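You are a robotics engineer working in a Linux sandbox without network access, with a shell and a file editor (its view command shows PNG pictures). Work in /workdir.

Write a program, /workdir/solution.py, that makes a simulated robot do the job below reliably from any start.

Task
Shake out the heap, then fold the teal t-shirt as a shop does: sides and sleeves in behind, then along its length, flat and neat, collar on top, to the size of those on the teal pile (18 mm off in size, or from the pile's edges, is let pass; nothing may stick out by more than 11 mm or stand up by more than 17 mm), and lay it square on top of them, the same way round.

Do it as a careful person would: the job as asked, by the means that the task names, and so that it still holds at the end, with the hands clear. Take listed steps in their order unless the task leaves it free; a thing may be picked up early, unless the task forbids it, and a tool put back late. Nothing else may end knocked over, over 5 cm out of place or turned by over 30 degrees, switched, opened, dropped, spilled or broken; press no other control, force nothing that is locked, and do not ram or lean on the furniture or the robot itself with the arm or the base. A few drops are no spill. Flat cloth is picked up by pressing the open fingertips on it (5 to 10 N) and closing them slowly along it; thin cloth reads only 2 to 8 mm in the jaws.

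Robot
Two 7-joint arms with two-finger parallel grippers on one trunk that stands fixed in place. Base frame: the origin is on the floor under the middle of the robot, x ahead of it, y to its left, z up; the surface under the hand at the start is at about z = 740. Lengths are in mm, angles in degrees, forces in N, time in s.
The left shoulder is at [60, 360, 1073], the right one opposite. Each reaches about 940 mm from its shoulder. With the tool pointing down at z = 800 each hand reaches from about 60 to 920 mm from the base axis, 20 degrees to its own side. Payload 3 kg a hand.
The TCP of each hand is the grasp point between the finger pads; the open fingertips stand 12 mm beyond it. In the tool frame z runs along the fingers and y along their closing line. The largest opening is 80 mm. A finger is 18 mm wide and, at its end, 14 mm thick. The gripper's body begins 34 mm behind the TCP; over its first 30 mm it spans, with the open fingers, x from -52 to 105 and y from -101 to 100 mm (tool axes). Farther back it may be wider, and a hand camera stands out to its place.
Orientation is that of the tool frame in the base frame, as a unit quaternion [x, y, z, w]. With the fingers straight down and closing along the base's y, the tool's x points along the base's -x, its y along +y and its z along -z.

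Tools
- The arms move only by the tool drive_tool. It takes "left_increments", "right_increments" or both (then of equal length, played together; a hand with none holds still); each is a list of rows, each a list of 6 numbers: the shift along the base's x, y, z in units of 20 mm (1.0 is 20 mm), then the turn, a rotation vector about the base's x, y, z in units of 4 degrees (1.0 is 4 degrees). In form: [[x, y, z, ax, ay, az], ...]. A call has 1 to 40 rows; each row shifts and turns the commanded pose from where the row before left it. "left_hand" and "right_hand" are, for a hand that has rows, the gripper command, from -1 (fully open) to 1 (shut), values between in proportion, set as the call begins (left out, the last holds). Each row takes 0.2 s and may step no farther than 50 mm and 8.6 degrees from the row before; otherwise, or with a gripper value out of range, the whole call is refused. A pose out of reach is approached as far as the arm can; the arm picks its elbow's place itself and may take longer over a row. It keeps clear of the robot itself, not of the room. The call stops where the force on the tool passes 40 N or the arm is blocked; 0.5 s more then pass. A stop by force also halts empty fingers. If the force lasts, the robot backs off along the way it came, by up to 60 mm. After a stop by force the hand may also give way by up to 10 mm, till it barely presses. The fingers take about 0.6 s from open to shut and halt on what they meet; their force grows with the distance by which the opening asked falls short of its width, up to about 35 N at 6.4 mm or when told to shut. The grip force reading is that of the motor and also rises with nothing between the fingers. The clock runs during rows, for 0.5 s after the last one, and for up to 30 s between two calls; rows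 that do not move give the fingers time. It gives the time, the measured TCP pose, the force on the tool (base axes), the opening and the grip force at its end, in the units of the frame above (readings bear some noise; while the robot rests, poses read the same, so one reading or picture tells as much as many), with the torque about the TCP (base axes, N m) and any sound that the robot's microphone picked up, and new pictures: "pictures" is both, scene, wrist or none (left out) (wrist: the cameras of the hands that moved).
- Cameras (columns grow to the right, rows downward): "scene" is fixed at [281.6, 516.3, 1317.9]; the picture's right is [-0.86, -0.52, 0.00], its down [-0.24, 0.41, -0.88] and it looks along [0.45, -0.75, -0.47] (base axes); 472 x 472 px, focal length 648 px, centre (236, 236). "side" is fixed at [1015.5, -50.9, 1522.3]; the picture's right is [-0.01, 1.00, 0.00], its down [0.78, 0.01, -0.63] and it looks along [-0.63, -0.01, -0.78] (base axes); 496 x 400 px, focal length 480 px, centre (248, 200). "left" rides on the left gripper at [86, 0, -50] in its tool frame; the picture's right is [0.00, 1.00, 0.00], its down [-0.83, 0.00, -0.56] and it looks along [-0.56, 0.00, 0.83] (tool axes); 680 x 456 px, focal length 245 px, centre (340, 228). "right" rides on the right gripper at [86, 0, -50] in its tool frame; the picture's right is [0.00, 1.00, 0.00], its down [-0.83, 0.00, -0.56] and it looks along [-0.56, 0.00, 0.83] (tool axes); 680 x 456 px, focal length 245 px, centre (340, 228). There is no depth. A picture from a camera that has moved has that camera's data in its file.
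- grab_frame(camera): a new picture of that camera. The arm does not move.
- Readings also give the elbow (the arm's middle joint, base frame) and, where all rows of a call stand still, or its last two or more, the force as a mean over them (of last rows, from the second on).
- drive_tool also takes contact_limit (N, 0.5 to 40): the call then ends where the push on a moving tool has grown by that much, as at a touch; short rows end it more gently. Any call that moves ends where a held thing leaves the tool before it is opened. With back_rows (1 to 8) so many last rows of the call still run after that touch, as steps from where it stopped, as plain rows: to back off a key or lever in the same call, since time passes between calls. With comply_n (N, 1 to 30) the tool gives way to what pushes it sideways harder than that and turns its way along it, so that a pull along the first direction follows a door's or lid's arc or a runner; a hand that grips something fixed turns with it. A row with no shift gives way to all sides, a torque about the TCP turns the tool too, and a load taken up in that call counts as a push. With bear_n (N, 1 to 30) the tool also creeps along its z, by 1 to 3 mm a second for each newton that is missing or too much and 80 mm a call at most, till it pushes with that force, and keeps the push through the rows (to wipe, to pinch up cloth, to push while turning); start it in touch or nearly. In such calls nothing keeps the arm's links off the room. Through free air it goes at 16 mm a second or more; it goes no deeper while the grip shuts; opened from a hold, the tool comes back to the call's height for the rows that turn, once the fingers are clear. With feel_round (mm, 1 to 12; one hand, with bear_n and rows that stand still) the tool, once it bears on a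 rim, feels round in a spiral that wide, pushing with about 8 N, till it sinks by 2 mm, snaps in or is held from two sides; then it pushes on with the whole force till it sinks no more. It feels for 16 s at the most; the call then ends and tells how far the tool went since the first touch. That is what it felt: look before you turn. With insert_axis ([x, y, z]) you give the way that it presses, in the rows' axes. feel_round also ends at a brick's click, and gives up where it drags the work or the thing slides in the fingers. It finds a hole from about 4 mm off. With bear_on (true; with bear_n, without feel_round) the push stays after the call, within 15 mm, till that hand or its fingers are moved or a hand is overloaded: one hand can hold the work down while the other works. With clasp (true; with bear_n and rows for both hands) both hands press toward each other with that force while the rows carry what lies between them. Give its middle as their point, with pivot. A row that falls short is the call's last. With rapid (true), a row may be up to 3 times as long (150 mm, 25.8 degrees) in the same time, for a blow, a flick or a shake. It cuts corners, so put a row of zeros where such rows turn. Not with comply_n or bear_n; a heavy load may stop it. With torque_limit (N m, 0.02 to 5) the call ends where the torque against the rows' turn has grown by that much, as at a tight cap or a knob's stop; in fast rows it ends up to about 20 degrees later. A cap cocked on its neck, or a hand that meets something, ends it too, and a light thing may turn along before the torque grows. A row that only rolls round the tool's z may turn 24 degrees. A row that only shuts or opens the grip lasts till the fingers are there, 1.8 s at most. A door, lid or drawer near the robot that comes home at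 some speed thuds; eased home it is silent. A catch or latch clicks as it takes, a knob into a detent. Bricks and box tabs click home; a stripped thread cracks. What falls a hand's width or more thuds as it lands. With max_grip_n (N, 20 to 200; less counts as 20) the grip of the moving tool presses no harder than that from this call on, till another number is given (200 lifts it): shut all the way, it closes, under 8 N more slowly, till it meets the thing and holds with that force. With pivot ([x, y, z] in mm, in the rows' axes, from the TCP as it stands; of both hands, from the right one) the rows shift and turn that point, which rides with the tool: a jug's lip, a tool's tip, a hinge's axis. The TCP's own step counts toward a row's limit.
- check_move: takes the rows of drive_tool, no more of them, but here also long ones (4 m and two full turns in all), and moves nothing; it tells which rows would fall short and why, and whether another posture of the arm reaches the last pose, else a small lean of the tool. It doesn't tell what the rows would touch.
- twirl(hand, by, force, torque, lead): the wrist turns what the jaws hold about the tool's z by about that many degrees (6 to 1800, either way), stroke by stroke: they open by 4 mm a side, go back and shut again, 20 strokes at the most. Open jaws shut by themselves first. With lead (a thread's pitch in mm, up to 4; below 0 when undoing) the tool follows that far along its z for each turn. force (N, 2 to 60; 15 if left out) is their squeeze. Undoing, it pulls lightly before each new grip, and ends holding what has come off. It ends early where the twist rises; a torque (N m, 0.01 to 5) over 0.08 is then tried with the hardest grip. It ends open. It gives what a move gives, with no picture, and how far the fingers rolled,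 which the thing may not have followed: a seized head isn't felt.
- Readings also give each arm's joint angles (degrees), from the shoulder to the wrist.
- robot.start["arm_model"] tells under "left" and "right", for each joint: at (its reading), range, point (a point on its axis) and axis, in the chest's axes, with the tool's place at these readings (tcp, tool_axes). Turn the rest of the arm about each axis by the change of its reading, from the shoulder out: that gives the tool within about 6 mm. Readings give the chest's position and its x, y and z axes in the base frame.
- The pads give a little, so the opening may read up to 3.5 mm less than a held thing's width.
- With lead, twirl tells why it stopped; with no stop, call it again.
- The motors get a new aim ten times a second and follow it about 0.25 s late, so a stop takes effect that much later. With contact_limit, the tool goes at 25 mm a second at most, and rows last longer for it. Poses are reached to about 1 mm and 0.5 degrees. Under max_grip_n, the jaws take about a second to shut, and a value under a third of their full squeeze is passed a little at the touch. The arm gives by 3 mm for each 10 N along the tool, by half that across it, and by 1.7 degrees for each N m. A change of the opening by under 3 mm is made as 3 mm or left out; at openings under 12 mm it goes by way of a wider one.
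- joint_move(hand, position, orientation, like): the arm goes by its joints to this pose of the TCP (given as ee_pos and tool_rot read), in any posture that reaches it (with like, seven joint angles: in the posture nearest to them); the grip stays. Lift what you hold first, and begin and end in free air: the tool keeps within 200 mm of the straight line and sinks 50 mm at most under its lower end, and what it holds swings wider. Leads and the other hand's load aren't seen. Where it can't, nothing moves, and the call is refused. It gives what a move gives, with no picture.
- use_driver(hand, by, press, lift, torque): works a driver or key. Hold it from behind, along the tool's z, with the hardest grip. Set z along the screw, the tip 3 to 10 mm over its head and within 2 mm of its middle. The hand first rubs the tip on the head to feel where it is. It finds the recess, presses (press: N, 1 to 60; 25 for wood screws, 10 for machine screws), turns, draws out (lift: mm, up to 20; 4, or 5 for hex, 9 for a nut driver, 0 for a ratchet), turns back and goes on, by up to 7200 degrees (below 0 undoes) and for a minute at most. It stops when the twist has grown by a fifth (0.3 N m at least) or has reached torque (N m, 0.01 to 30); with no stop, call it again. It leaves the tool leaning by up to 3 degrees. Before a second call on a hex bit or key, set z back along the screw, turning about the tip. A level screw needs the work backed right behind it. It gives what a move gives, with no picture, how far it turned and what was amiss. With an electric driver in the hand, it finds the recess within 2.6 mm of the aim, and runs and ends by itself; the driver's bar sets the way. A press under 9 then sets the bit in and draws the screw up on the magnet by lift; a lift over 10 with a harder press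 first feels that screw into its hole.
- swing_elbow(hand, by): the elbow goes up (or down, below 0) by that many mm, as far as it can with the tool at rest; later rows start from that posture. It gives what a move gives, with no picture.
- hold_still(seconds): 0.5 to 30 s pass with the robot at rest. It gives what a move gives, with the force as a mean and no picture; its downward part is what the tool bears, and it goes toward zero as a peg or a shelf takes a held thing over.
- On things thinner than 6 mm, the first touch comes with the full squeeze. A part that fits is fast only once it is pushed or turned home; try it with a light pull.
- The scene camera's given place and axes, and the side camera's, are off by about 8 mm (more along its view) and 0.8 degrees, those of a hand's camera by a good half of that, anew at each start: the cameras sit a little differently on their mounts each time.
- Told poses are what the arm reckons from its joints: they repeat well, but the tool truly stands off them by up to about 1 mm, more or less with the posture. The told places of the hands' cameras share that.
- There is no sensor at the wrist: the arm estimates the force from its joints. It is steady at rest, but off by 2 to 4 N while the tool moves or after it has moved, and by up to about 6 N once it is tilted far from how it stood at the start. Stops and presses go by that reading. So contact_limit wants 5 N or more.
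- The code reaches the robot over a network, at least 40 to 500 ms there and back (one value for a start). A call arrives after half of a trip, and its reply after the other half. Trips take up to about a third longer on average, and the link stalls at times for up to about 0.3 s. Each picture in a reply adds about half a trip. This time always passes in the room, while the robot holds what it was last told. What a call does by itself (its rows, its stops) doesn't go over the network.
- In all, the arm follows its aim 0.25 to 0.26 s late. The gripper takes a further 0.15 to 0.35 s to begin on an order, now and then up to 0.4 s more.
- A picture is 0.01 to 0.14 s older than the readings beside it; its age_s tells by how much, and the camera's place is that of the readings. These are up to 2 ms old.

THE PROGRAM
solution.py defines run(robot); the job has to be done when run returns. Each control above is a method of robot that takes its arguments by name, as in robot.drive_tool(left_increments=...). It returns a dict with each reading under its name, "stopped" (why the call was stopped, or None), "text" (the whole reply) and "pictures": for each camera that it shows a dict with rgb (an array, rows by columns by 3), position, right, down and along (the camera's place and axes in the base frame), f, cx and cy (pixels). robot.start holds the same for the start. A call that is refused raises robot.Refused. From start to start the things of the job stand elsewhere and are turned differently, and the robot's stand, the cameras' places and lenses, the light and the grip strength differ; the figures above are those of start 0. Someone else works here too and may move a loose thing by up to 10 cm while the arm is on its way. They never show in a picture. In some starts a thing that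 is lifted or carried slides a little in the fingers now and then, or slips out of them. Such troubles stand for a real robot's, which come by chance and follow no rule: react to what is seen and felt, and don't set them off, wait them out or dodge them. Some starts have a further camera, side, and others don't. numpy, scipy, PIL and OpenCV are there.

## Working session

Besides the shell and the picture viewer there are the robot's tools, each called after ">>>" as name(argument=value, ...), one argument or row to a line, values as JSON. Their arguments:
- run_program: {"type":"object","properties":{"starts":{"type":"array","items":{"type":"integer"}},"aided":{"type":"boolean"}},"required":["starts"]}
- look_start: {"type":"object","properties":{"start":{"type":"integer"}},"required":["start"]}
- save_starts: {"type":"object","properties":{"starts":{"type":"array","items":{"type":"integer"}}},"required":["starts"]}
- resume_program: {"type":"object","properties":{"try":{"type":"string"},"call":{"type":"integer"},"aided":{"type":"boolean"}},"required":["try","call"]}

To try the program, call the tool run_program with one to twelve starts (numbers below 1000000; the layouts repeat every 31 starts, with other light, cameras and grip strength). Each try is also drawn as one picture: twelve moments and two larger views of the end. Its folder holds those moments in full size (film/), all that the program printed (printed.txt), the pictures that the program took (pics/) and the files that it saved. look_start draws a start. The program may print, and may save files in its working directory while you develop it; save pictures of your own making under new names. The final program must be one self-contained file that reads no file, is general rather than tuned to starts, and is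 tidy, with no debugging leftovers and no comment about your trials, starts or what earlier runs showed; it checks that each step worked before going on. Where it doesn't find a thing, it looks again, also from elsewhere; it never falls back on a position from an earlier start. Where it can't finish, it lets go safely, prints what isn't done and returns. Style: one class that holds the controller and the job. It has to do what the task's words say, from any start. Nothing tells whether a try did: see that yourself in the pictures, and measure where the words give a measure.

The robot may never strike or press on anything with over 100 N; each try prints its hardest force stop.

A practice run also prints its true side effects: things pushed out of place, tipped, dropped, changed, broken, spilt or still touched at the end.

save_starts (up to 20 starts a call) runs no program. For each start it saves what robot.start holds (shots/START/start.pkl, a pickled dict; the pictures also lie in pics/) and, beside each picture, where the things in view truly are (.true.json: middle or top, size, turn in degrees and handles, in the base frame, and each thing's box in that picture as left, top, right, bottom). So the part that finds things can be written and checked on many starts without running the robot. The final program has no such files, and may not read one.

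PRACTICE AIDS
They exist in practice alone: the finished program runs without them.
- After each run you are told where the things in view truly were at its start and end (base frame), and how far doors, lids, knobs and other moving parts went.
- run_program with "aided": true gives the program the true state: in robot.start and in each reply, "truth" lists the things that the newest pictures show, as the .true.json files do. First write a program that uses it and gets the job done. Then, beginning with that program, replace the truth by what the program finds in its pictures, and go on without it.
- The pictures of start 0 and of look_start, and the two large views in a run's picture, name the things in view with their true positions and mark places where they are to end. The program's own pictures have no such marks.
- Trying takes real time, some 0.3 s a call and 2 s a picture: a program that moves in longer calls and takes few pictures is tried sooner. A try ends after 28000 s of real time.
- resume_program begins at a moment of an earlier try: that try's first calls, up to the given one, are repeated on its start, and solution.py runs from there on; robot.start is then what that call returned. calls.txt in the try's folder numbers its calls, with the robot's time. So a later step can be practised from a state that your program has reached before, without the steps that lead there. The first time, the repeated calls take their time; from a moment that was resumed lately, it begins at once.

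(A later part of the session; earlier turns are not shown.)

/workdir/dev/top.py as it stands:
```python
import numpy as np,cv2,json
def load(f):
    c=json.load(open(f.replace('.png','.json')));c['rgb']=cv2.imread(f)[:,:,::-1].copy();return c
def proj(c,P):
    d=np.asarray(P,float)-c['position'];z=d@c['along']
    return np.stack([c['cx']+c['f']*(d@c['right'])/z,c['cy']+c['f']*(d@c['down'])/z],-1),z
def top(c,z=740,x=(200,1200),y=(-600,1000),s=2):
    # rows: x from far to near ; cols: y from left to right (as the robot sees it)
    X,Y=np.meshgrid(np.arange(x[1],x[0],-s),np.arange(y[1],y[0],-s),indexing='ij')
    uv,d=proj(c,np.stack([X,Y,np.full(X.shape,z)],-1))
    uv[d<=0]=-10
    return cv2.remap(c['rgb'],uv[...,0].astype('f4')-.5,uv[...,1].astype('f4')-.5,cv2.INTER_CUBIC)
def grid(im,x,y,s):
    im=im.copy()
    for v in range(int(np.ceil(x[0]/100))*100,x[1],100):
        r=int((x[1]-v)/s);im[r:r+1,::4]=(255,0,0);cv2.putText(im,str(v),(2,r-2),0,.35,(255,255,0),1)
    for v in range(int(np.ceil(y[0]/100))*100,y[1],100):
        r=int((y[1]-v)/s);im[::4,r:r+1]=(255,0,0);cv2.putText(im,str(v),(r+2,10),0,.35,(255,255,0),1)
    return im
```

View /tmp/m.png

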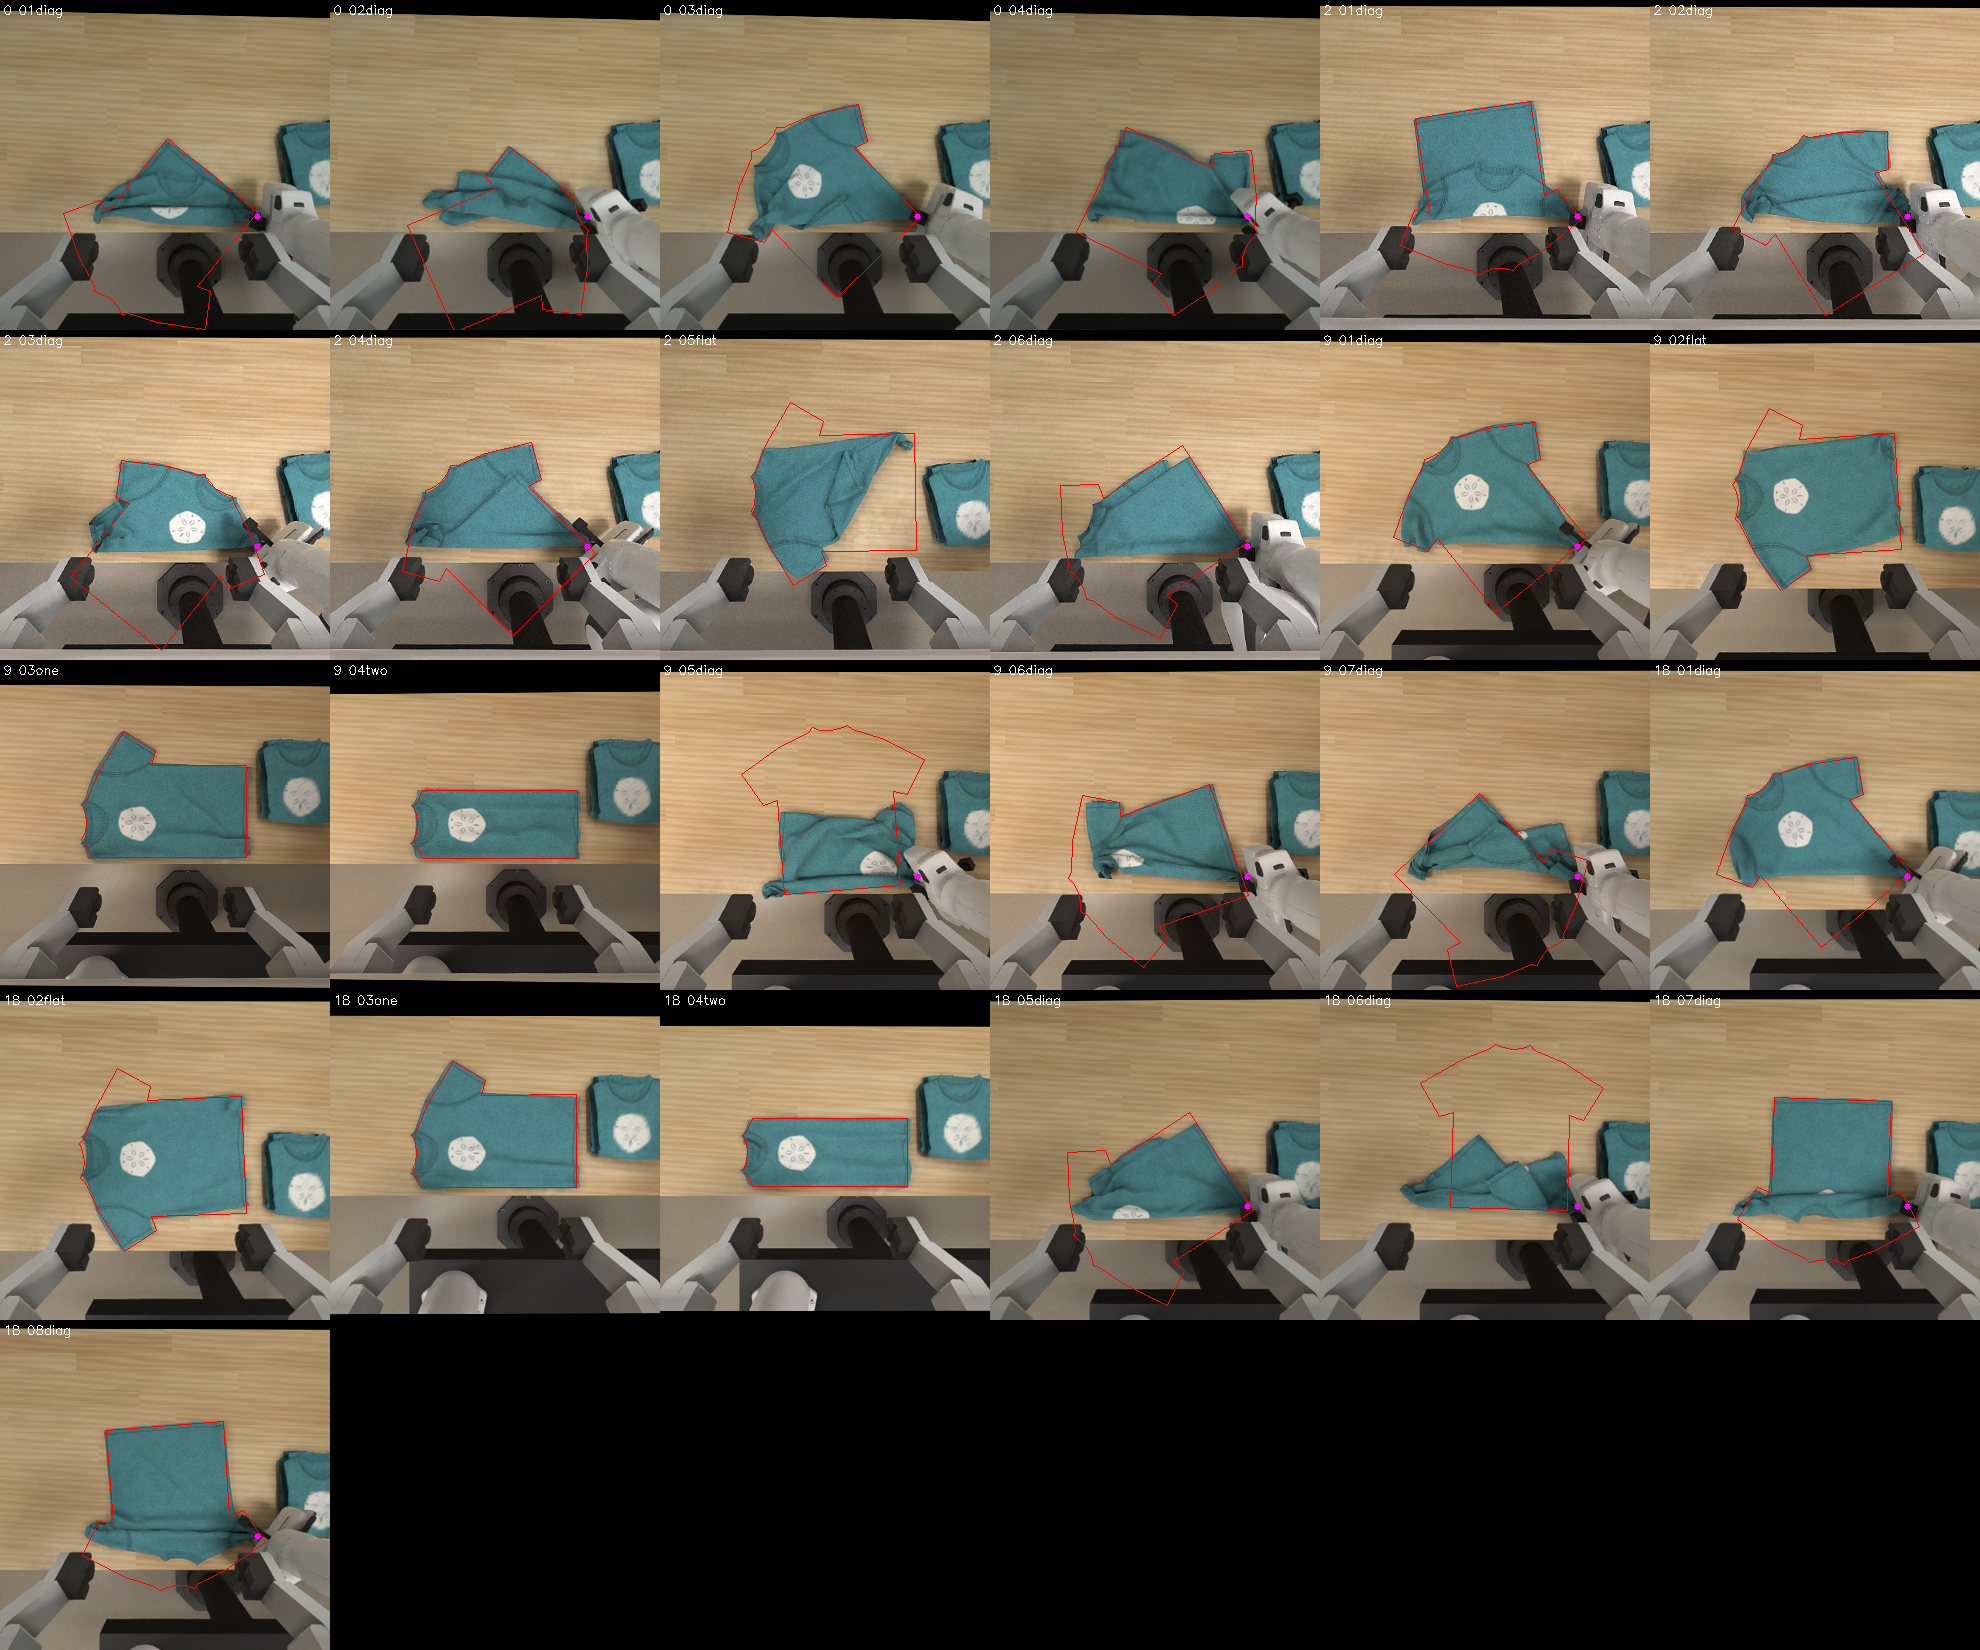

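View /workdir/runs/029_start3/film.png

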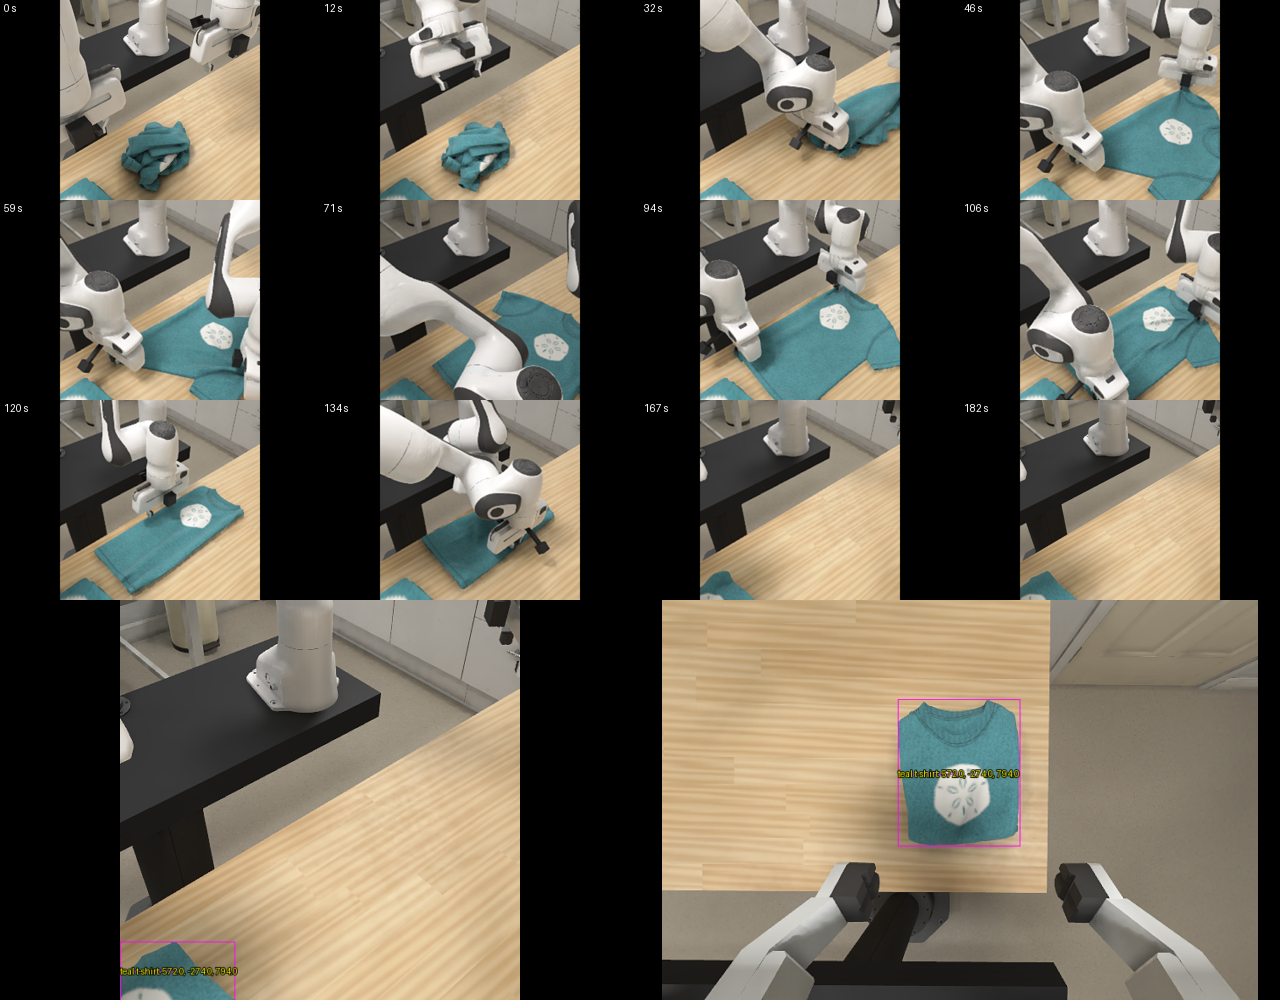

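```bash
cd /workdir; for s in 9 18 5; do echo "=== $s"; grep -v '^      [CT]\|STATE' runs/029_start$s/log.txt | awk '/fit two/{f=1} f{print; n++} n>24{exit}' | cut -c1-230; done; cat dev/kin.py
```

```text
=== 9
fit two 0.95 [516, 399, 270] True
#50 pinch/take_middle r11 t=122.2 (3.2/3) l:[434, 167, 785] F[0, -2, 2] w75.8
#51 pinch/take_middle r2 t=123.3 (1.1/6) l:[435, 167, 760] F[0, -2, 4] w75.8
#52 pinch/take_middle r1 t=127.0 (3.7/48) l:[435, 166, 757] F[0, -2, 9] w6.7
#53 reaches/take_middle check_move right hand would fall short: row 2 (row 2: the arm would meet the other arm; short by 19.0 mm and 2.0 degrees; no clear posture reaches the last pose from here;
#54 reaches/take_middle check_move every row is in reach
#55 take_middle/fold_onto_pile r6 t=129.2 (2.2/29) l:[435, 168, 790] F[0, -2, 2] w6.3
#56 pinch/take_middle r10 t=132.0 (2.8/37) r:[595, 166, 783] F[0, 2, -2] w75.8
#57 pinch/take_middle r2 t=133.1 (1.1/13) r:[595, 166, 759] F[1, 3, 1] w75.8
#58 pinch/take_middle r1 t=136.0 (2.9/44) r:[596, 168, 757] F[1, 2, 10] w7.0
#59 take_middle/fold_onto_pile r1 t=136.9 (0.9/14) r:[595, 166, 775] F[0, 2, -3] w6.7
#60 fold_onto_pile r40 t=141.1 (4.2/64) l:[523, 70, 1042] F[0, -2, 1] w6.3 r:[596, 117, 1040] F[0, 2, -2] w6.7
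     ! left hand out of reach, approached as far as the arm can: row 15 (row 15: the arm would meet the other arm; short by 11.0 mm and 6.0 degrees)
#61 fold_onto_pile r36 t=145.0 (3.9/55) l:[535, 56, 1046] F[0, -3, 2] w6.3 r:[594, 120, 1048] F[0, 2, -2] w6.7
     ! left hand out of reach, approached as far as the arm can: row 12 (row 12: the arm would meet the other arm; short by 7.0 mm and 4.0 degrees)
#62 fold_onto_pile r25 t=146.1 (1.1/16) l:[535, 57, 1046] F[0, -3, 2] w6.3 r:[594, 121, 1047] F[1, 3, -2] w6.7
     ! left hand out of reach, approached as far as the arm can: row 1 (row 1: the arm would meet the other arm; short by 7.0 mm and 4.0 degrees)
     ! stopped in row 1 (left hand): the arm was blocked (arm near the other arm); the commanded pose is now the measured one
PRINT Starting over: an arm was stopped on its way.
#63 let_go/put_down r1 t=147.6 (1.5/22) r:[594, 121, 1047] F[0, 3, -2] w70.3
#64 let_go/put_down r3 t=148.9 (1.3/11) r:[595, 119, 1147] F[1, 2, -1] w70.3
#65 put_down r7 t=150.7 (1.8/16) r:[577, -13, 1120] F[10, -4, 3] w70.3
     ! stopped in row 3 (left hand): the force on the tool passed its limit at 45 N (the readings are from after the stop) (hand on the other arm); the commanded pose is now the measured one
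#66 put_down r5 t=151.9 (1.2/12) r:[563, -86, 1106] F[3, -7, -2] w70.3
     ! stopped in row 3 (left hand): the force on the tool passed its limit at 40 N (the readings are from after the stop); the commanded pose is now the measured one
=== 18
fit two 0.99 [476, 479, 270] True
#50 pinch/take_middle r11 t=127.2 (3.4/4) l:[394, 246, 784] F[0, 0, 0] w75.6
#51 pinch/take_middle r2 t=128.3 (1.1/6) l:[394, 246, 760] F[0, 0, 2] w75.6
#52 pinch/take_middle r1 t=131.3 (3.0/36) l:[395, 246, 756] F[0, 0, 10] w6.9
#53 reaches/take_middle check_move right hand would fall short: row 2, 3 (row 2: the arm would meet the other arm; short by 72.0 mm and 6.0 degrees; no clear posture reaches the last pose from he
#54 reaches/take_middle check_move right hand would fall short: row 2, 3 (row 2: the arm would meet the other arm; short by 78.0 mm and 6.0 degrees; no clear posture reaches the last pose from he
#55 reaches/take_middle check_move right hand would fall short: row 2, 3 (row 2: the arm would meet the other arm; short by 69.0 mm and 6.0 degrees; no clear posture reaches the last pose from he
#56 reaches/take_middle check_move right hand would fall short: row 2, 3 (row 2: the arm would meet the other arm; short by 67.0 mm and 5.0 degrees; no clear posture reaches the last pose from he
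#57 take_middle/fold_onto_pile r5 t=134.1 (2.8/26) l:[394, 245, 790] F[2, -2, -1] w6.9
#58 pinch/take_middle r11 t=136.5 (2.4/33) r:[550, 177, 861] F[1, 0, 1] w75.7
     ! right hand out of reach, approached as far as the arm can: row 8 (row 8: the arm would meet the other arm; short by 71.0 mm and 5.0 degrees)
#59 pinch/take_middle r2 t=138.6 (2.1/24) r:[552, 200, 854] F[1, 0, 0] w75.7
     ! right hand out of reach, approached as far as the arm can: row 1 (row 1: the arm would meet the other arm; short by 47.0 mm and 3.0 degrees)
#60 pinch/take_middle r1 t=140.2 (1.6/17) r:[552, 200, 854] F[0, 0, 0] w75.7
     ! right hand out of reach, approached as far as the arm can: row 1 (row 1: the arm would meet the other arm; short by 47.0 mm and 4.0 degrees)
PRINT Starting over: it found no way there; nothing moved.
#61 let_go/put_down r1 t=142.4 (2.2/16) l:[395, 246, 790] F[1, -2, 0] w69.7 r:[553, 199, 854] F[0, 1, 0] w69.7
#62 let_go/put_down r3 t=143.3 (0.9/5) l:[395, 246, 793] F[2, -1, 0] w69.7 r:[552, 200, 887] F[0, 0, 0] w69.7
     ! left hand out of reach, approached as far as the arm can: row 1 (row 1: the arm would meet the other arm; short by 30.0 mm and 6.0 degrees)
#63 put_down r8 t=146.2 (2.9/5) l:[500, 400, 1020] F[0, 0, 0] w69.7 r:[500, -400, 1020] F[1, 0, 0] w69.7
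#64 look/take_corner r4 t=147.8 (1.6/3) l:[400, 230, 1121] F[0, 0, 3] w79.7 r:[500, -400, 1020] F[1, 0, 0] w79.7
#65 pinch/take_corner r8 t=150.5 (2.7/3) l:[511, 430, 779] F[1, 0, 0] w79.7
#66 pinch/take_corner r2 t=151.7 (1.2/7) l:[510, 431, 756] F[0, 0, 4] w79.7
#67 pinch/take_corner r1 t=154.8 (3.1/37) l:[511, 430, 756] F[2, 0, 7] w5.2
#68 lay_diagonal/shake_out r10 t=157.7 (2.9/38) l:[550, 181, 1300] F[0, 0, -1] w5.2
=== 5
fit two 0.94 [569, 354, 270] True
#50 pinch/take_middle r11 t=116.9 (3.1/4) l:[487, 122, 784] F[-4, 0, 0] w75.5
#51 pinch/take_middle r2 t=117.9 (1.0/6) l:[487, 123, 760] F[-3, 2, 1] w75.5
#52 pinch/take_middle r1 t=120.5 (2.6/31) l:[488, 122, 757] F[-2, -1, 10] w7.0
#53 reaches/take_middle check_move right hand would fall short: row 2 (row 2: the arm would meet the other arm; short by 22.0 mm and 2.0 degrees; no clear posture reaches the last pose from here)
#54 reaches/take_middle check_move every row is in reach
#55 take_middle/fold_onto_pile r7 t=122.8 (2.3/24) l:[487, 124, 789] F[-1, 1, 1] w7.0
#56 pinch/take_middle r10 t=125.5 (2.7/31) r:[646, 121, 782] F[1, -2, 0] w75.5
#57 pinch/take_middle r2 t=126.7 (1.2/14) r:[645, 121, 758] F[1, -1, 1] w75.5
#58 pinch/take_middle r1 t=129.3 (2.6/39) r:[647, 122, 757] F[2, -2, 8] w6.7
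#59 take_middle/fold_onto_pile r1 t=130.5 (1.2/19) r:[646, 121, 776] F[2, 0, 0] w6.3
#60 fold_onto_pile r32 t=137.7 (7.2/111) l:[781, -237, 1054] F[-2, 1, 1] w6.7 r:[766, -364, 1052] F[0, 0, -5] w5.5
#61 fold_onto_pile r14 t=143.3 (5.6/71) l:[626, -212, 859] F[0, 0, 3] w6.7 r:[607, -332, 859] F[4, 0, 2] w5.2
     ! right hand out of reach, approached as far as the arm can: row 10 (row 10: the arm would meet the other arm; short by 4.0 mm and 0.0 degrees)
#62 fold_onto_pile r8 t=145.4 (2.1/28) l:[609, -208, 843] F[-3, 0, 2] w6.7 r:[599, -330, 856] F[0, 1, -1] w5.2
     ! right hand out of reach, approached as far as the arm can: row 5 (row 5: the arm would meet the other arm; short by 19.0 mm and 2.0 degrees)
#63 fold_onto_pile r4 t=148.4 (3.0/43) l:[584, -185, 812] F[-1, 2, 2] w6.7 r:[553, -341, 812] F[4, -2, 0] w5.2
#64 let_go/fold_onto_pile r1 t=149.8 (1.4/19) l:[583, -185, 812] F[-2, 2, 2] w43.7 r:[553, -340, 812] F[2, -2, -1] w44.0
#65 let_go/fold_onto_pile r2 t=151.3 (1.5/15) l:[582, -187, 834] F[-2, 2, 2] w43.7 r:[553, -340, 834] F[1, -2, 0] w44.0
     ! left hand out of reach, approached as far as the arm can: row 2 (row 2: the arm would meet the other arm; short by 31.0 mm and 0.0 degrees)
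     ! right hand out of reach, approached as far as the arm can: row 2 (row 2: the arm would meet the other arm; short by 32.0 mm and 0.0 degrees)
     ! stopped in row 2 (left hand): the arm was blocked (arm near the other arm); the commanded pose is now the measured one
#66 look/see_stack r8 t=153.7 (2.4/8) l:[502, 402, 1018] F[-3, 0, -1] w79.5 r:[580, -280, 1082] F[1, 0, -2] w79.9
   widths -89/88 -91/91 -95/96 -98/103 -98/108 -99/113 -102/115 -98/117 -93/111 length 239 max 219
STACK [-116, -102] [124, 117] None
import numpy as np,pickle
from scipy.spatial.transform import Rotation as R
from scipy.optimize import least_squares
S=pickle.load(open('/workdir/shots/0/start.pkl','rb'))
DOWN=R.from_quat([0,1,0,0])
def ori(yaw=0,pitch=0,roll=0):
    return R.from_euler('z',yaw,degrees=True)*R.from_euler('y',pitch,degrees=True)*R.from_euler('x',roll,degrees=True)*DOWN
def fk(h,q):
    m=S['arm_model'][h]
    Rm=np.eye(3);t=np.zeros(3)
    for a,p,q0,qi in zip(m['axis'],m['point'],m['at'],q):
        a=np.array(a);p=np.array(p)
        r=R.from_rotvec(a/np.linalg.norm(a)*np.radians(qi-q0)).as_matrix()
        t=t+Rm@(p-r@p);Rm=Rm@r
    return Rm@np.array(m['tcp'])+t+[0,0,1073],Rm@np.array(m['tool_axes']).T
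def ik(h,p,rot,q0=None):
    m=S['arm_model'][h];rg=np.array(m['range'],float);rg[3,0]=27
    q0=np.array(m['at']) if q0 is None else q0
    def f(q):
        a,b=fk(h,q)
        return np.r_[a-p,np.degrees(R.from_matrix(b@rot.as_matrix().T).as_rotvec())*5,0.002*(q-q0)]
    r=least_squares(f,np.clip(q0,rg[:,0]+1,rg[:,1]-1),bounds=(rg[:,0],rg[:,1]),max_nfev=40)
    return r.x,np.linalg.norm(r.fun[:6])
if __name__=='__main__':
    for z in (752,850,1000,1200,1300,1400,1500,1600):
        out=[]
        for pitch in (0,-20,-35,-50,-70,-90):
            lo,hi=300,1100
            for _ in range(7):
                mid=(lo+hi)/2
                if ik('left',[60+mid,360,z],ori(0,pitch))[1]<1.5: lo=mid
                else: hi=mid
            out.append(round(lo))
        print(z,out)
```

```bash
cd /workdir; for s in 0 2; do echo "=== $s"; grep -v '^      [C]\|STATE' runs/029_start$s/log.txt | head -75| cut -c1-200; done
```

```text
=== 0
#1 survey r3 t=1.4 (1.4/4) l:[559, 250, 1200] F[1, 2, 0] w79.9 r:[540, -251, 1200] F[0, 0, 1] w79.9
#2 survey r5 t=3.3 (1.9/3) l:[600, 199, 1180] F[1, 0, 0] w79.9 r:[600, -200, 1180] F[0, 0, 0] w79.9
#3 survey r5 t=5.3 (2.0/2) l:[640, 131, 1000] F[0, 1, 1] w79.9 r:[600, -220, 1000] F[0, -1, -1] w79.9
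#4 survey r4 t=7.1 (1.8/3) l:[600, 200, 1200] F[0, 1, 1] w79.9 r:[560, -220, 1200] F[0, -2, -1] w79.9
pile [ 651.2790664  -270.38631162    6.10699861] [221.59617062 199.42557611] edge [450, 0, 0] work [675, 374, -90] strip [562, 357, -90]
#5 look/take_corner r4 t=11.0 (3.9/5) l:[591, 4, 982] F[0, 2, 1] w79.9 r:[499, -400, 1020] F[2, 0, 1] w79.9
      T [593, 38, 742] [651, -20, 745] [642, -76, 741] [625, 103, 741] n [761, -32, 749] 0.18 828.0 
#6 pinch/take_corner r6 t=13.2 (2.2/5) l:[612, 106, 780] F[1, 1, 1] w79.9
#7 pinch/take_corner r2 t=14.3 (1.1/10) l:[612, 106, 756] F[0, 1, 2] w79.9
#8 pinch/take_corner r1 t=17.6 (3.3/41) l:[612, 105, 754] F[-2, 0, 7] w4.3
#9 lay_diagonal/shake_out r9 t=20.1 (2.5/40) l:[600, 82, 1298] F[0, 2, -1] w4.3
#10 shake/lay_diagonal r2 t=21.3 (1.2/13) l:[600, 83, 1298] F[0, 3, -2] w4.3
#11 lay_diagonal/shake_out r16 t=25.2 (3.9/51) l:[599, 521, 799] F[1, 1, 0] w4.1
#12 look/lay_diagonal r6 t=27.2 (2.0/31) r:[525, 87, 982] F[0, -1, -2] w79.9
      T [607, 331, 741] [534, 94, 750] [556, 85, 749] [616, 519, 789] n [687, 311, 744] 0.36 818.0 
#13 pinch/lay_diagonal r8 t=29.6 (2.4/33) r:[564, 96, 780] F[-1, -1, 0] w64.0
#14 pinch/lay_diagonal r2 t=30.8 (1.2/16) r:[564, 96, 756] F[-1, -1, 1] w64.0
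#15 pinch/lay_diagonal r1 t=36.5 (5.7/86) r:[565, 97, 754] F[-1, -1, 7] w6.2
#16 lay_diagonal/shake_out r9 t=39.0 (2.5/42) l:[648, 384, 1179] F[0, -2, 1] w4.1 r:[648, -95, 1181] F[-1, 5, 1] w4.3
#17 shake/lay_diagonal r4 t=40.6 (1.6/26) l:[649, 386, 1178] F[2, -2, -2] w4.1 r:[650, -95, 1177] F[1, 4, -2] w4.3
#18 lay_diagonal/shake_out r16 t=44.7 (4.1/87) l:[500, 371, 762] F[0, 0, 1] w3.8 r:[500, -95, 763] F[0, 1, 1] w4.3
#19 let_go/lay_diagonal r1 t=46.6 (1.9/41) l:[499, 371, 760] F[0, 1, 0] w69.7
#20 let_go/lay_diagonal r2 t=47.9 (1.3/19) l:[499, 371, 851] F[1, 1, 0] w69.7
#21 look/see_shirt r5 t=50.5 (2.6/43) l:[574, 176, 1171] F[0, 1, 2] w79.7
      T [713, 159, 749] [506, -85, 741] [498, -106, 762] [522, 355, 746] n [619, 130, 746] 0.37 785.0 
fit diag 0.3 [247, 339, 321] True
PRINT Starting over: the hands did not hold a sleeve and the hem.
#22 let_go/put_down r1 t=52.4 (1.9/28) l:[574, 176, 1170] F[0, 2, 2] w69.7 r:[499, -95, 762] F[-1, -1, 2] w70.2
#23 let_go/put_down r3 t=53.7 (1.3/6) l:[574, 176, 1271] F[0, 1, 0] w69.7 r:[498, -96, 862] F[-1, 0, 0] w70.2
#24 put_down r5 t=55.4 (1.7/2) l:[499, 401, 1019] F[-1, 2, 0] w69.7 r:[499, -401, 1019] F[0, 0, 0] w70.2
#25 look/take_corner r4 t=57.1 (1.7/3) l:[473, 152, 1120] F[-1, 2, 1] w79.7 r:[499, -401, 1019] F[0, 0, 0] w79.9
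      T [713, 159, 749] [508, -85, 742] [487, -106, 755] [520, 356, 746] n [619, 130, 746] 0.38 786.0 
#26 pinch/take_corner r8 t=59.7 (2.6/3) l:[500, -92, 778] F[-1, 3, 1] w79.7
#27 pinch/take_corner r2 t=60.8 (1.1/1) l:[500, -92, 754] F[0, 1, 1] w79.7
#28 pinch/take_corner r1 t=62.9 (2.1/23) l:[500, -92, 753] F[-2, 3, 7] w4.6
#29 lay_diagonal/shake_out r10 t=65.7 (2.8/49) l:[598, 79, 1299] F[0, 0, 1] w4.6
#30 shake/lay_diagonal r2 t=67.1 (1.4/19) l:[599, 79, 1300] F[0, 1, 0] w4.6
#31 lay_diagonal/shake_out r16 t=71.0 (3.9/57) l:[598, 519, 799] F[1, 0, 1] w4.6
#32 look/lay_diagonal r6 t=73.0 (2.0/31) r:[525, 86, 982] F[0, -1, -1] w79.9
      T [609, 245, 780] [601, 530, 786] [594, 505, 805] [623, 160, 741] n [666, 359, 742] 0.27 820.0 
#33 pinch/lay_diagonal r7 t=75.3 (2.3/35) r:[634, 165, 780] F[-1, 1, 1] w64.0
#34 pinch/lay_diagonal r2 t=76.4 (1.1/16) r:[635, 164, 756] F[0, -1, 3] w64.0
#35 pinch/lay_diagonal r1 t=78.6 (2.2/37) r:[635, 165, 754] F[0, 0, 5] w8.1
#36 lay_diagonal/shake_out r10 t=81.3 (2.7/41) l:[649, 317, 1179] F[0, 0, -1] w4.6 r:[648, -94, 1180] F[0, 2, 0] w8.1
#37 shake/lay_diagonal r4 t=82.8 (1.5/25) l:[650, 316, 1177] F[0, 0, -1] w4.6 r:[651, -96, 1179] F[2, 2, -3] w8.1
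#38 lay_diagonal/shake_out r16 t=87.1 (4.3/62) l:[499, 302, 764] F[4, 2, 7] w4.6 r:[499, -95, 762] F[-1, 1, 0] w7.8
#39 let_go/lay_diagonal r1 t=90.1 (3.0/48) l:[498, 302, 766] F[0, 2, 0] w69.4
#40 let_go/lay_diagonal r2 t=91.2 (1.1/16) l:[499, 302, 851] F[0, 3, 0] w69.7
#41 look/see_shirt r5 t=92.9 (1.7/20) l:[574, 174, 1171] F[0, 2, -1] w79.7
      T [676, 151, 742] [478, 315, 744] [536, 381, 756] [498, -91, 748] n [552, 118, 762] 0.35 784.0 
fit diag 0.23 [505, -79, 113] False
PRINT Starting over: the hands did not hold a sleeve and the hem.
#42 let_go/put_down r1 t=94.8 (1.9/16) l:[574, 174, 1171] F[0, 2, -1] w69.7 r:[499, -94, 762] F[-2, 0, 0] w69.9
#43 let_go/put_down r3 t=96.1 (1.3/1) l:[574, 175, 1271] F[0, 1, 1] w69.7 r:[499, -95, 862] F[1, 0, 0] w69.9
#44 put_down r5 t=97.8 (1.7/2) l:[499, 399, 1019] F[1, 2, -1] w69.7 r:[499, -400, 1020] F[0, 0, 2] w69.9
#45 look/take_corner r4 t=100.1 (2.3/3) l:[472, 150, 1121] F[0, 2, 1] w79.7 r:[500, -400, 1020] F[0, 0, 0] w79.9
      T [676, 151, 742] [478, 315, 744] [536, 381, 756] [505, -93, 744] n [552, 118, 762] 0.36 784.0 
#46 pinch/take_corner r8 t=103.5 (3.4/3) l:[504, -97, 779] F[1, 2, 1] w79.7
#47 pinch/take_corner r2 t=104.6 (1.1/1) l:[504, -97, 754] F[0, 3, 0] w79.7
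#48 pinch/take_corner r1 t=106.5 (1.9/14) l:[504, -98, 753] F[0, 3, 2] w5.4
     ! stopped in row 1 (left hand): the force on the tool passed its limit at 40 N (the readings are from after the stop); the commanded pose is now the measured one
#49 pinch/take_corner r1 t=107.4 (0.9/9) l:[504, -98, 753] F[0, 3, 1] w5.4
#50 lay_diagonal/shake_out r10 t=110.1 (2.7/34) l:[599, 79, 1299] F[-1, 1, -1] w5.4
#51 shake/lay_diagonal r2 t=111.5 (1.4/16) l:[599, 80, 1300] F[0, 1, 0] w5.4
#52 lay_diagonal/shake_out r16 t=115.2 (3.7/50) l:[599, 458, 854] F[0, 0, 1] w5.4
     ! left hand out of reach, approached as far as the arm can: row 15 (row 15: joint 1, 7 at its end (1 is at the shoulder); short by 36.0 mm and 2.0 degrees)
PRINT Starting over: an arm was stopped on its way.
#53 let_go/put_down r1 t=116.3 (1.1/14) r:[500, -400, 1020] F[-1, -1, 0] w69.9
#54 let_go/put_down r3 t=117.6 (1.3/17) r:[499, -400, 1120] F[-1, 0, 1] w69.9
#55 put_down r2 t=118.7 (1.1/15) r:[500, -400, 1020] F[-1, -2, 0] w69.9
#56 put_down/_run_module_as_main r26 t=124.6 (5.9/77) l:[600, 358, 772] F[1, 2, 3] w5.4
#57 let_go/put_down r1 t=126.1 (1.5/21) l:[600, 359, 771] F[0, 2, 2] w69.4
#58 let_go/put_down r2 t=127.3 (1.2/12) l:[600, 360, 860] F[0, 2, 0] w69.7
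#59 put_down r4 t=129.2 (1.9/8) l:[500, 400, 1021] F[0, 1, 1] w69.7
#60 look/take_corner r4 t=130.8 (1.6/3) l:[471, 139, 1122] F[-1, 2, 1] w79.7 r:[499, -400, 1020] F[0, 0, 0] w79.9
=== 2
#1 survey r3 t=1.2 (1.2/4) l:[559, 250, 1200] F[0, 1, 0] w79.9 r:[540, -250, 1201] F[0, 1, 1] w79.9
#2 survey r5 t=3.1 (1.9/3) l:[600, 200, 1180] F[-1, 1, -1] w79.9 r:[600, -200, 1180] F[0, 0, -1] w79.9
#3 survey r5 t=5.0 (1.9/3) l:[640, 130, 1000] F[-1, 0, -1] w79.9 r:[600, -220, 1000] F[-1, 0, 0] w79.9
#4 survey r4 t=6.7 (1.7/3) l:[600, 200, 1200] F[-1, 1, 0] w79.9 r:[560, -220, 1200] F[0, 0, 0] w79.9
pile [ 648.20690969 -283.77083527    7.75195132] [223.00555562 200.48508499] edge [450, 0, 0] work [675, 364, -90] strip [562, 348, -90]
#5 look/take_corner r4 t=10.2 (3.5/5) l:[590, 4, 982] F[0, -1, 1] w79.9 r:[500, -400, 1020] F[1, 0, 0] w79.9
      T [601, 53, 742] [645, -17, 745] [622, -70, 741] [648, 109, 741] n [748, -54, 749] 0.18 828.0 
#6 pinch/take_corner r9 t=12.8 (2.6/3) l:[634, 116, 780] F[-1, 0, 0] w79.9
#7 pinch/take_corner r2 t=13.8 (1.0/5) l:[634, 116, 755] F[-1, 0, 1] w79.9
#8 pinch/take_corner r1 t=17.5 (3.7/43) l:[635, 115, 754] F[-3, -1, 8] w4.3
#9 lay_diagonal/shake_out r9 t=20.1 (2.6/38) l:[598, 82, 1298] F[-1, -1, -2] w4.1
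#10 shake/lay_diagonal r2 t=21.4 (1.3/14) l:[598, 81, 1299] F[-1, 0, -1] w4.1
#11 lay_diagonal/shake_out r16 t=25.3 (3.9/47) l:[598, 521, 799] F[-2, -1, 0] w4.1
#12 look/lay_diagonal r6 t=27.3 (2.0/26) r:[526, 86, 982] F[0, 1, 0] w79.9
      T [587, 326, 742] [564, 127, 741] [596, 85, 744] [610, 508, 799] n [668, 284, 759] 0.39 819.0 
#13 pinch/lay_diagonal r8 t=29.7 (2.4/27) r:[584, 100, 780] F[0, 1, 0] w64.1
#14 pinch/lay_diagonal r2 t=30.7 (1.0/11) r:[584, 100, 756] F[1, 2, 1] w64.1
#15 pinch/lay_diagonal r1 t=36.4 (5.7/68) r:[584, 101, 755] F[0, 1, 7] w5.8
#16 lay_diagonal/shake_out r9 t=38.9 (2.5/35) l:[647, 371, 1179] F[0, 0, -1] w4.1 r:[649, -105, 1179] F[1, 3, 0] w5.5
#17 shake/lay_diagonal r4 t=40.3 (1.4/24) l:[650, 372, 1177] F[1, 0, -2] w3.8 r:[652, -104, 1176] F[1, 2, -1] w5.5
#18 lay_diagonal/shake_out r16 t=44.5 (4.2/57) l:[498, 356, 761] F[0, 1, 1] w3.8 r:[500, -105, 761] F[2, 0, 0] w5.5
#19 let_go/lay_diagonal r1 t=46.0 (1.5/23) l:[498, 356, 761] F[0, 2, 1] w69.6
#20 let_go/lay_diagonal r2 t=47.2 (1.2/16) l:[498, 356, 850] F[-1, 1, 2] w69.6
#21 look/see_shirt r7 t=49.4 (2.2/32) l:[572, 167, 1170] F[0, 0, -1] w79.7
      T [780, 373, 742] [832, 23, 742] [501, -110, 748] [510, 351, 757] n [640, 131, 746] 0.65 773.0 
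fit diag 0.5 [335, 131, 8] False
PRINT Starting over: the hands did not hold a sleeve and the hem.
#22 let_go/put_down r1 t=51.1 (1.7/20) l:[572, 167, 1170] F[0, 0, -1] w69.6 r:[500, -105, 761] F[1, 0, 0] w70.1
#23 let_go/put_down r3 t=52.4 (1.3/2) l:[573, 167, 1270] F[0, 1, -1] w69.6 r:[500, -105, 860] F[0, 1, 0] w70.1
#24 put_down r5 t=54.2 (1.8/2) l:[498, 402, 1018] F[-2, 1, 0] w69.6 r:[500, -401, 1019] F[0, 2, 0] w70.1
#25 look/take_corner r4 t=55.8 (1.6/3) l:[560, 164, 1120] F[0, 0, 0] w79.7 r:[499, -401, 1019] F[1, 1, 0] w79.9
      T [780, 373, 742] [832, 23, 742] [508, -114, 745] [510, 351, 757] n [640, 131, 746] 0.66 773.0 
#26 pinch/take_corner r8 t=58.3 (2.5/3) l:[501, -97, 778] F[-1, 0, 1] w79.7
#27 pinch/take_corner r2 t=59.3 (1.0/2) l:[501, -97, 753] F[-1, 1, 1] w79.7
#28 pinch/take_corner r1 t=61.2 (1.9/18) l:[501, -98, 752] F[-2, 2, 7] w3.6
#29 lay_diagonal/shake_out r10 t=63.9 (2.7/41) l:[599, 81, 1299] F[-2, 0, -1] w3.6
#30 shake/lay_diagonal r2 t=65.1 (1.2/18) l:[599, 82, 1299] F[-1, 1, 0] w3.6
#31 lay_diagonal/shake_out r16 t=68.9 (3.8/65) l:[599, 521, 799] F[0, 0, 0] w3.6
#32 look/lay_diagonal r6 t=71.0 (2.1/34) r:[525, 86, 981] F[-1, 1, -1] w79.9
      T [661, 143, 741] [524, 216, 782] [595, 510, 791] [573, 189, 748] n [678, 343, 742] 0.38 812.0 
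#33 pinch/lay_diagonal r8 t=73.4 (2.4/33) r:[610, 113, 778] F[-1, 0, 0] w64.1
#34 pinch/lay_diagonal r2 t=74.4 (1.0/14) r:[611, 113, 755] F[0, 0, 2] w64.1
#35 pinch/lay_diagonal r1 t=76.9 (2.5/36) r:[611, 114, 754] F[0, 0, 8] w4.6
#36 lay_diagonal/shake_out r9 t=79.4 (2.5/38) l:[648, 356, 1179] F[0, -2, 0] w3.6 r:[648, -105, 1178] F[1, 2, -1] w4.6
#37 shake/lay_diagonal r4 t=80.8 (1.4/23) l:[650, 357, 1177] F[1, -1, -2] w3.6 r:[650, -105, 1176] F[1, 2, -1] w4.6
#38 lay_diagonal/shake_out r16 t=84.9 (4.1/61) l:[498, 342, 762] F[0, -1, 0] w3.6 r:[498, -106, 761] F[1, 0, 0] w4.6
#39 let_go/lay_diagonal r1 t=86.6 (1.7/20) l:[499, 342, 762] F[1, -1, 2] w70.3
#40 let_go/lay_diagonal r2 t=87.6 (1.0/12) l:[498, 342, 851] F[0, 0, 0] w70.3
#41 look/see_shirt r5 t=89.4 (1.8/20) l:[574, 167, 1172] F[-1, 1, 0] w79.9
      T [532, -108, 742] [521, 40, 742] [501, 340, 773] [736, -37, 743] n [697, 235, 742] 0.54 784.0 
fit diag 0.39 [706, 241, 212] False
PRINT Starting over: the hands did not hold a sleeve and the hem.
#42 let_go/put_down r1 t=91.2 (1.8/16) l:[574, 167, 1172] F[-1, 1, 0] w70.1 r:[499, -106, 761] F[1, 0, 0] w69.8
#43 let_go/put_down r3 t=92.5 (1.3/11) l:[575, 166, 1272] F[-1, 1, 0] w70.1 r:[498, -106, 861] F[1, 0, 0] w69.8
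#44 put_down r5 t=94.3 (1.8/2) l:[500, 401, 1019] F[0, -1, 0] w70.1 r:[499, -401, 1019] F[0, 1, 0] w69.8
#45 look/take_corner r5 t=96.0 (1.7/3) l:[517, 118, 1122] F[0, 0, 0] w79.9 r:[499, -402, 1019] F[1, -1, -1] w79.7
      T [539, -110, 742] [521, 40, 742] [501, 340, 773] [736, -37, 743] n [697, 235, 742] 0.55 773.0 
#46 pinch/take_corner r7 t=99.0 (3.0/3) l:[490, -102, 779] F[0, 1, -1] w79.9
#47 pinch/take_corner r2 t=100.0 (1.0/4) l:[490, -102, 754] F[-1, 1, 2] w79.9
#48 pinch/take_corner r1 t=102.7 (2.7/28) l:[491, -102, 752] F[1, 0, 6] w4.3
#49 lay_diagonal/shake_out r10 t=105.4 (2.7/39) l:[598, 80, 1299] F[0, 0, -1] w4.3
#50 shake/lay_diagonal r2 t=106.8 (1.4/17) l:[598, 80, 1300] F[0, 1, 0] w4.3
#51 lay_diagonal/shake_out r16 t=110.6 (3.8/44) l:[598, 520, 800] F[0, 1, 1] w4.3
#52 look/lay_diagonal r6 t=112.6 (2.0/25) r:[524, 85, 980] F[0, -2, 0] w79.7
      T [620, 515, 782] [720, 317, 742] [528, 154, 741] [585, 314, 755] n [642, 195, 742] 0.37 827.0 
#53 pinch/lay_diagonal r6 t=114.6 (2.0/23) r:[493, 136, 778] F[0, 2, 0] w63.8
#54 pinch/lay_diagonal r2 t=115.7 (1.1/12) r:[493, 136, 754] F[-1, 1, 2] w63.8
#55 pinch/lay_diagonal r1 t=121.3 (5.6/77) r:[493, 137, 752] F[-2, 1, 7] w6.2
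#56 lay_diagonal/shake_out r10 t=124.0 (2.7/41) l:[648, 346, 1179] F[-1, -3, 0] w4.3 r:[649, -104, 1181] F[-1, 6, -1] w6.2
#57 shake/lay_diagonal r4 t=125.4 (1.4/23) l:[649, 347, 1178] F[1, -2, -1] w4.3 r:[651, -106, 1180] F[0, 4, 0] w6.2
#58 lay_diagonal/shake_out r16 t=129.5 (4.1/60) l:[499, 333, 763] F[1, -1, 1] w4.3 r:[501, -105, 763] F[1, 3, 2] w6.0
#59 let_go/lay_diagonal r1 t=130.9 (1.4/21) l:[498, 333, 762] F[0, 0, -1] w69.8
#60 let_go/lay_diagonal r2 t=132.0 (1.1/11) l:[498, 333, 851] F[0, 1, -1] w69.8
#61 look/see_shirt r5 t=133.9 (1.9/21) l:[573, 165, 1171] F[0, 0, 0] w79.7
      T [556, 362, 763] [714, 187, 742] [529, -89, 742] [736, 282, 749] n [663, 11, 742] 0.51 783.0 
```

```bash
cd /workdir; nproc; cat dev/t_fit.py | head -60; ls runs/*/snap_*diag*.pkl | wc -l; ls runs/*/snap_* | sed 's/.*snap_//' | sort | uniq -c | sort -rn | head -30; for s in 1 3 5 9 11 12 16 17 18; do grep -A2 'look/lay_diagonal' runs/029_start$s/log.txt | grep '      T' | head -1; done
```

```text
2
import sys,glob,time; sys.path.insert(0,'/workdir/dev')
from core import *
import top
def load(f):
    c=top.load(f)
    for k in ('position','right','down','along'): c[k]=np.array(c[k])
    return c
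def show(v,polys=(),pts=(),txt='',size=420):
    im=np.clip(v.rgb,0,255).astype('u1').copy()
    for p,col in polys: cv2.polylines(im,[v.pixels(p)],True,col,1)
    for p,col in pts: cv2.circle(im,tuple(int(a) for a in v.pixels(p)),3,col,-1)
    im=np.ascontiguousarray(im.transpose(1,0,2)[::-1,::-1])
    im=cv2.resize(im,(size,size),interpolation=cv2.INTER_AREA)
    cv2.putText(im,txt,(3,14),0,.42,(255,255,255),1)
    return im
def sheet(ims,cols,out='/tmp/m.png'):
    ims=list(ims)
    while len(ims)%cols: ims.append(0*ims[0])
    cv2.imwrite(out,np.vstack([np.hstack(ims[k:k+cols]) for k in range(0,len(ims),cols)])[:,:,::-1])
if __name__=='__main__':
    ims=[]
    for i in (1, 32, 63, 15, 46, 77, 12, 43):
        t=time.time()
        v=TopView(load(sorted(glob.glob(f'runs/005_start{i}/pics/*left.png'))[-1]),744,(650,200),380)
        o=v.outlines(v.teal)[0]
        f,miss=match(SHIRT,o)
        ims.append(show(v,[(place(f,SHIRT),(255,0,0)),(o,(255,255,0))],txt=f'{i} {np.mean(miss<10):.2f} {[int(a) for a,_ in v.prints()]} {time.time()-t:.2f}s',size=380))
    sheet(ims,4)
27
     72 1.pkl
     66 2.pkl
     54 4.pkl
     54 3.pkl
     50 6.pkl
     47 5.pkl
     12 01diag.pkl
      9 04two.pkl
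      9 03one.pkl
      9 02flat.pkl
      8 4b.pkl
      7 06stack.pkl
      7 05stack.pkl
      3 06diag.pkl
      3 02diag.pkl
      2 07diag.pkl
      2 05diag.pkl
      2 04diag.pkl
      2 03diag.pkl
      1 08diag.pkl
      1 06two.pkl
      1 05one.pkl
      1 05flat.pkl
      1 04flat.pkl
      1 03flat.pkl
      T [565, 316, 741] [510, 68, 751] [570, 94, 741] [569, 521, 788] n [625, 304, 742] 0.38 820.0 
      T [581, 313, 742] [493, 83, 742] [605, 99, 757] [564, 499, 792] n [593, 272, 742] 0.37 822.0 
      T [641, 310, 742] [555, 89, 742] [624, 101, 751] [615, 521, 789] n [661, 308, 742] 0.4 821.0 
      T [548, 341, 742] [510, 78, 742] [565, 111, 741] [573, 540, 788] n [605, 322, 742] 0.36 818.0 
      T [535, 378, 742] [502, 117, 746] [580, 133, 752] [566, 542, 793] n [579, 341, 746] 0.31 820.0 
      T [635, 299, 742] [566, 66, 742] [634, 84, 743] [612, 506, 785] n [646, 282, 745] 0.35 817.0 
      T [636, 353, 741] [545, 123, 742] [611, 128, 741] [618, 549, 790] n [660, 329, 742] 0.38 826.0 
      T [618, 332, 744] [545, 94, 751] [615, 114, 742] [610, 545, 788] n [668, 338, 741] 0.4 820.0 
      T [563, 425, 741] [520, 177, 743] [584, 197, 742] [567, 625, 787] n [622, 413, 742] 0.4 819.0 
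```

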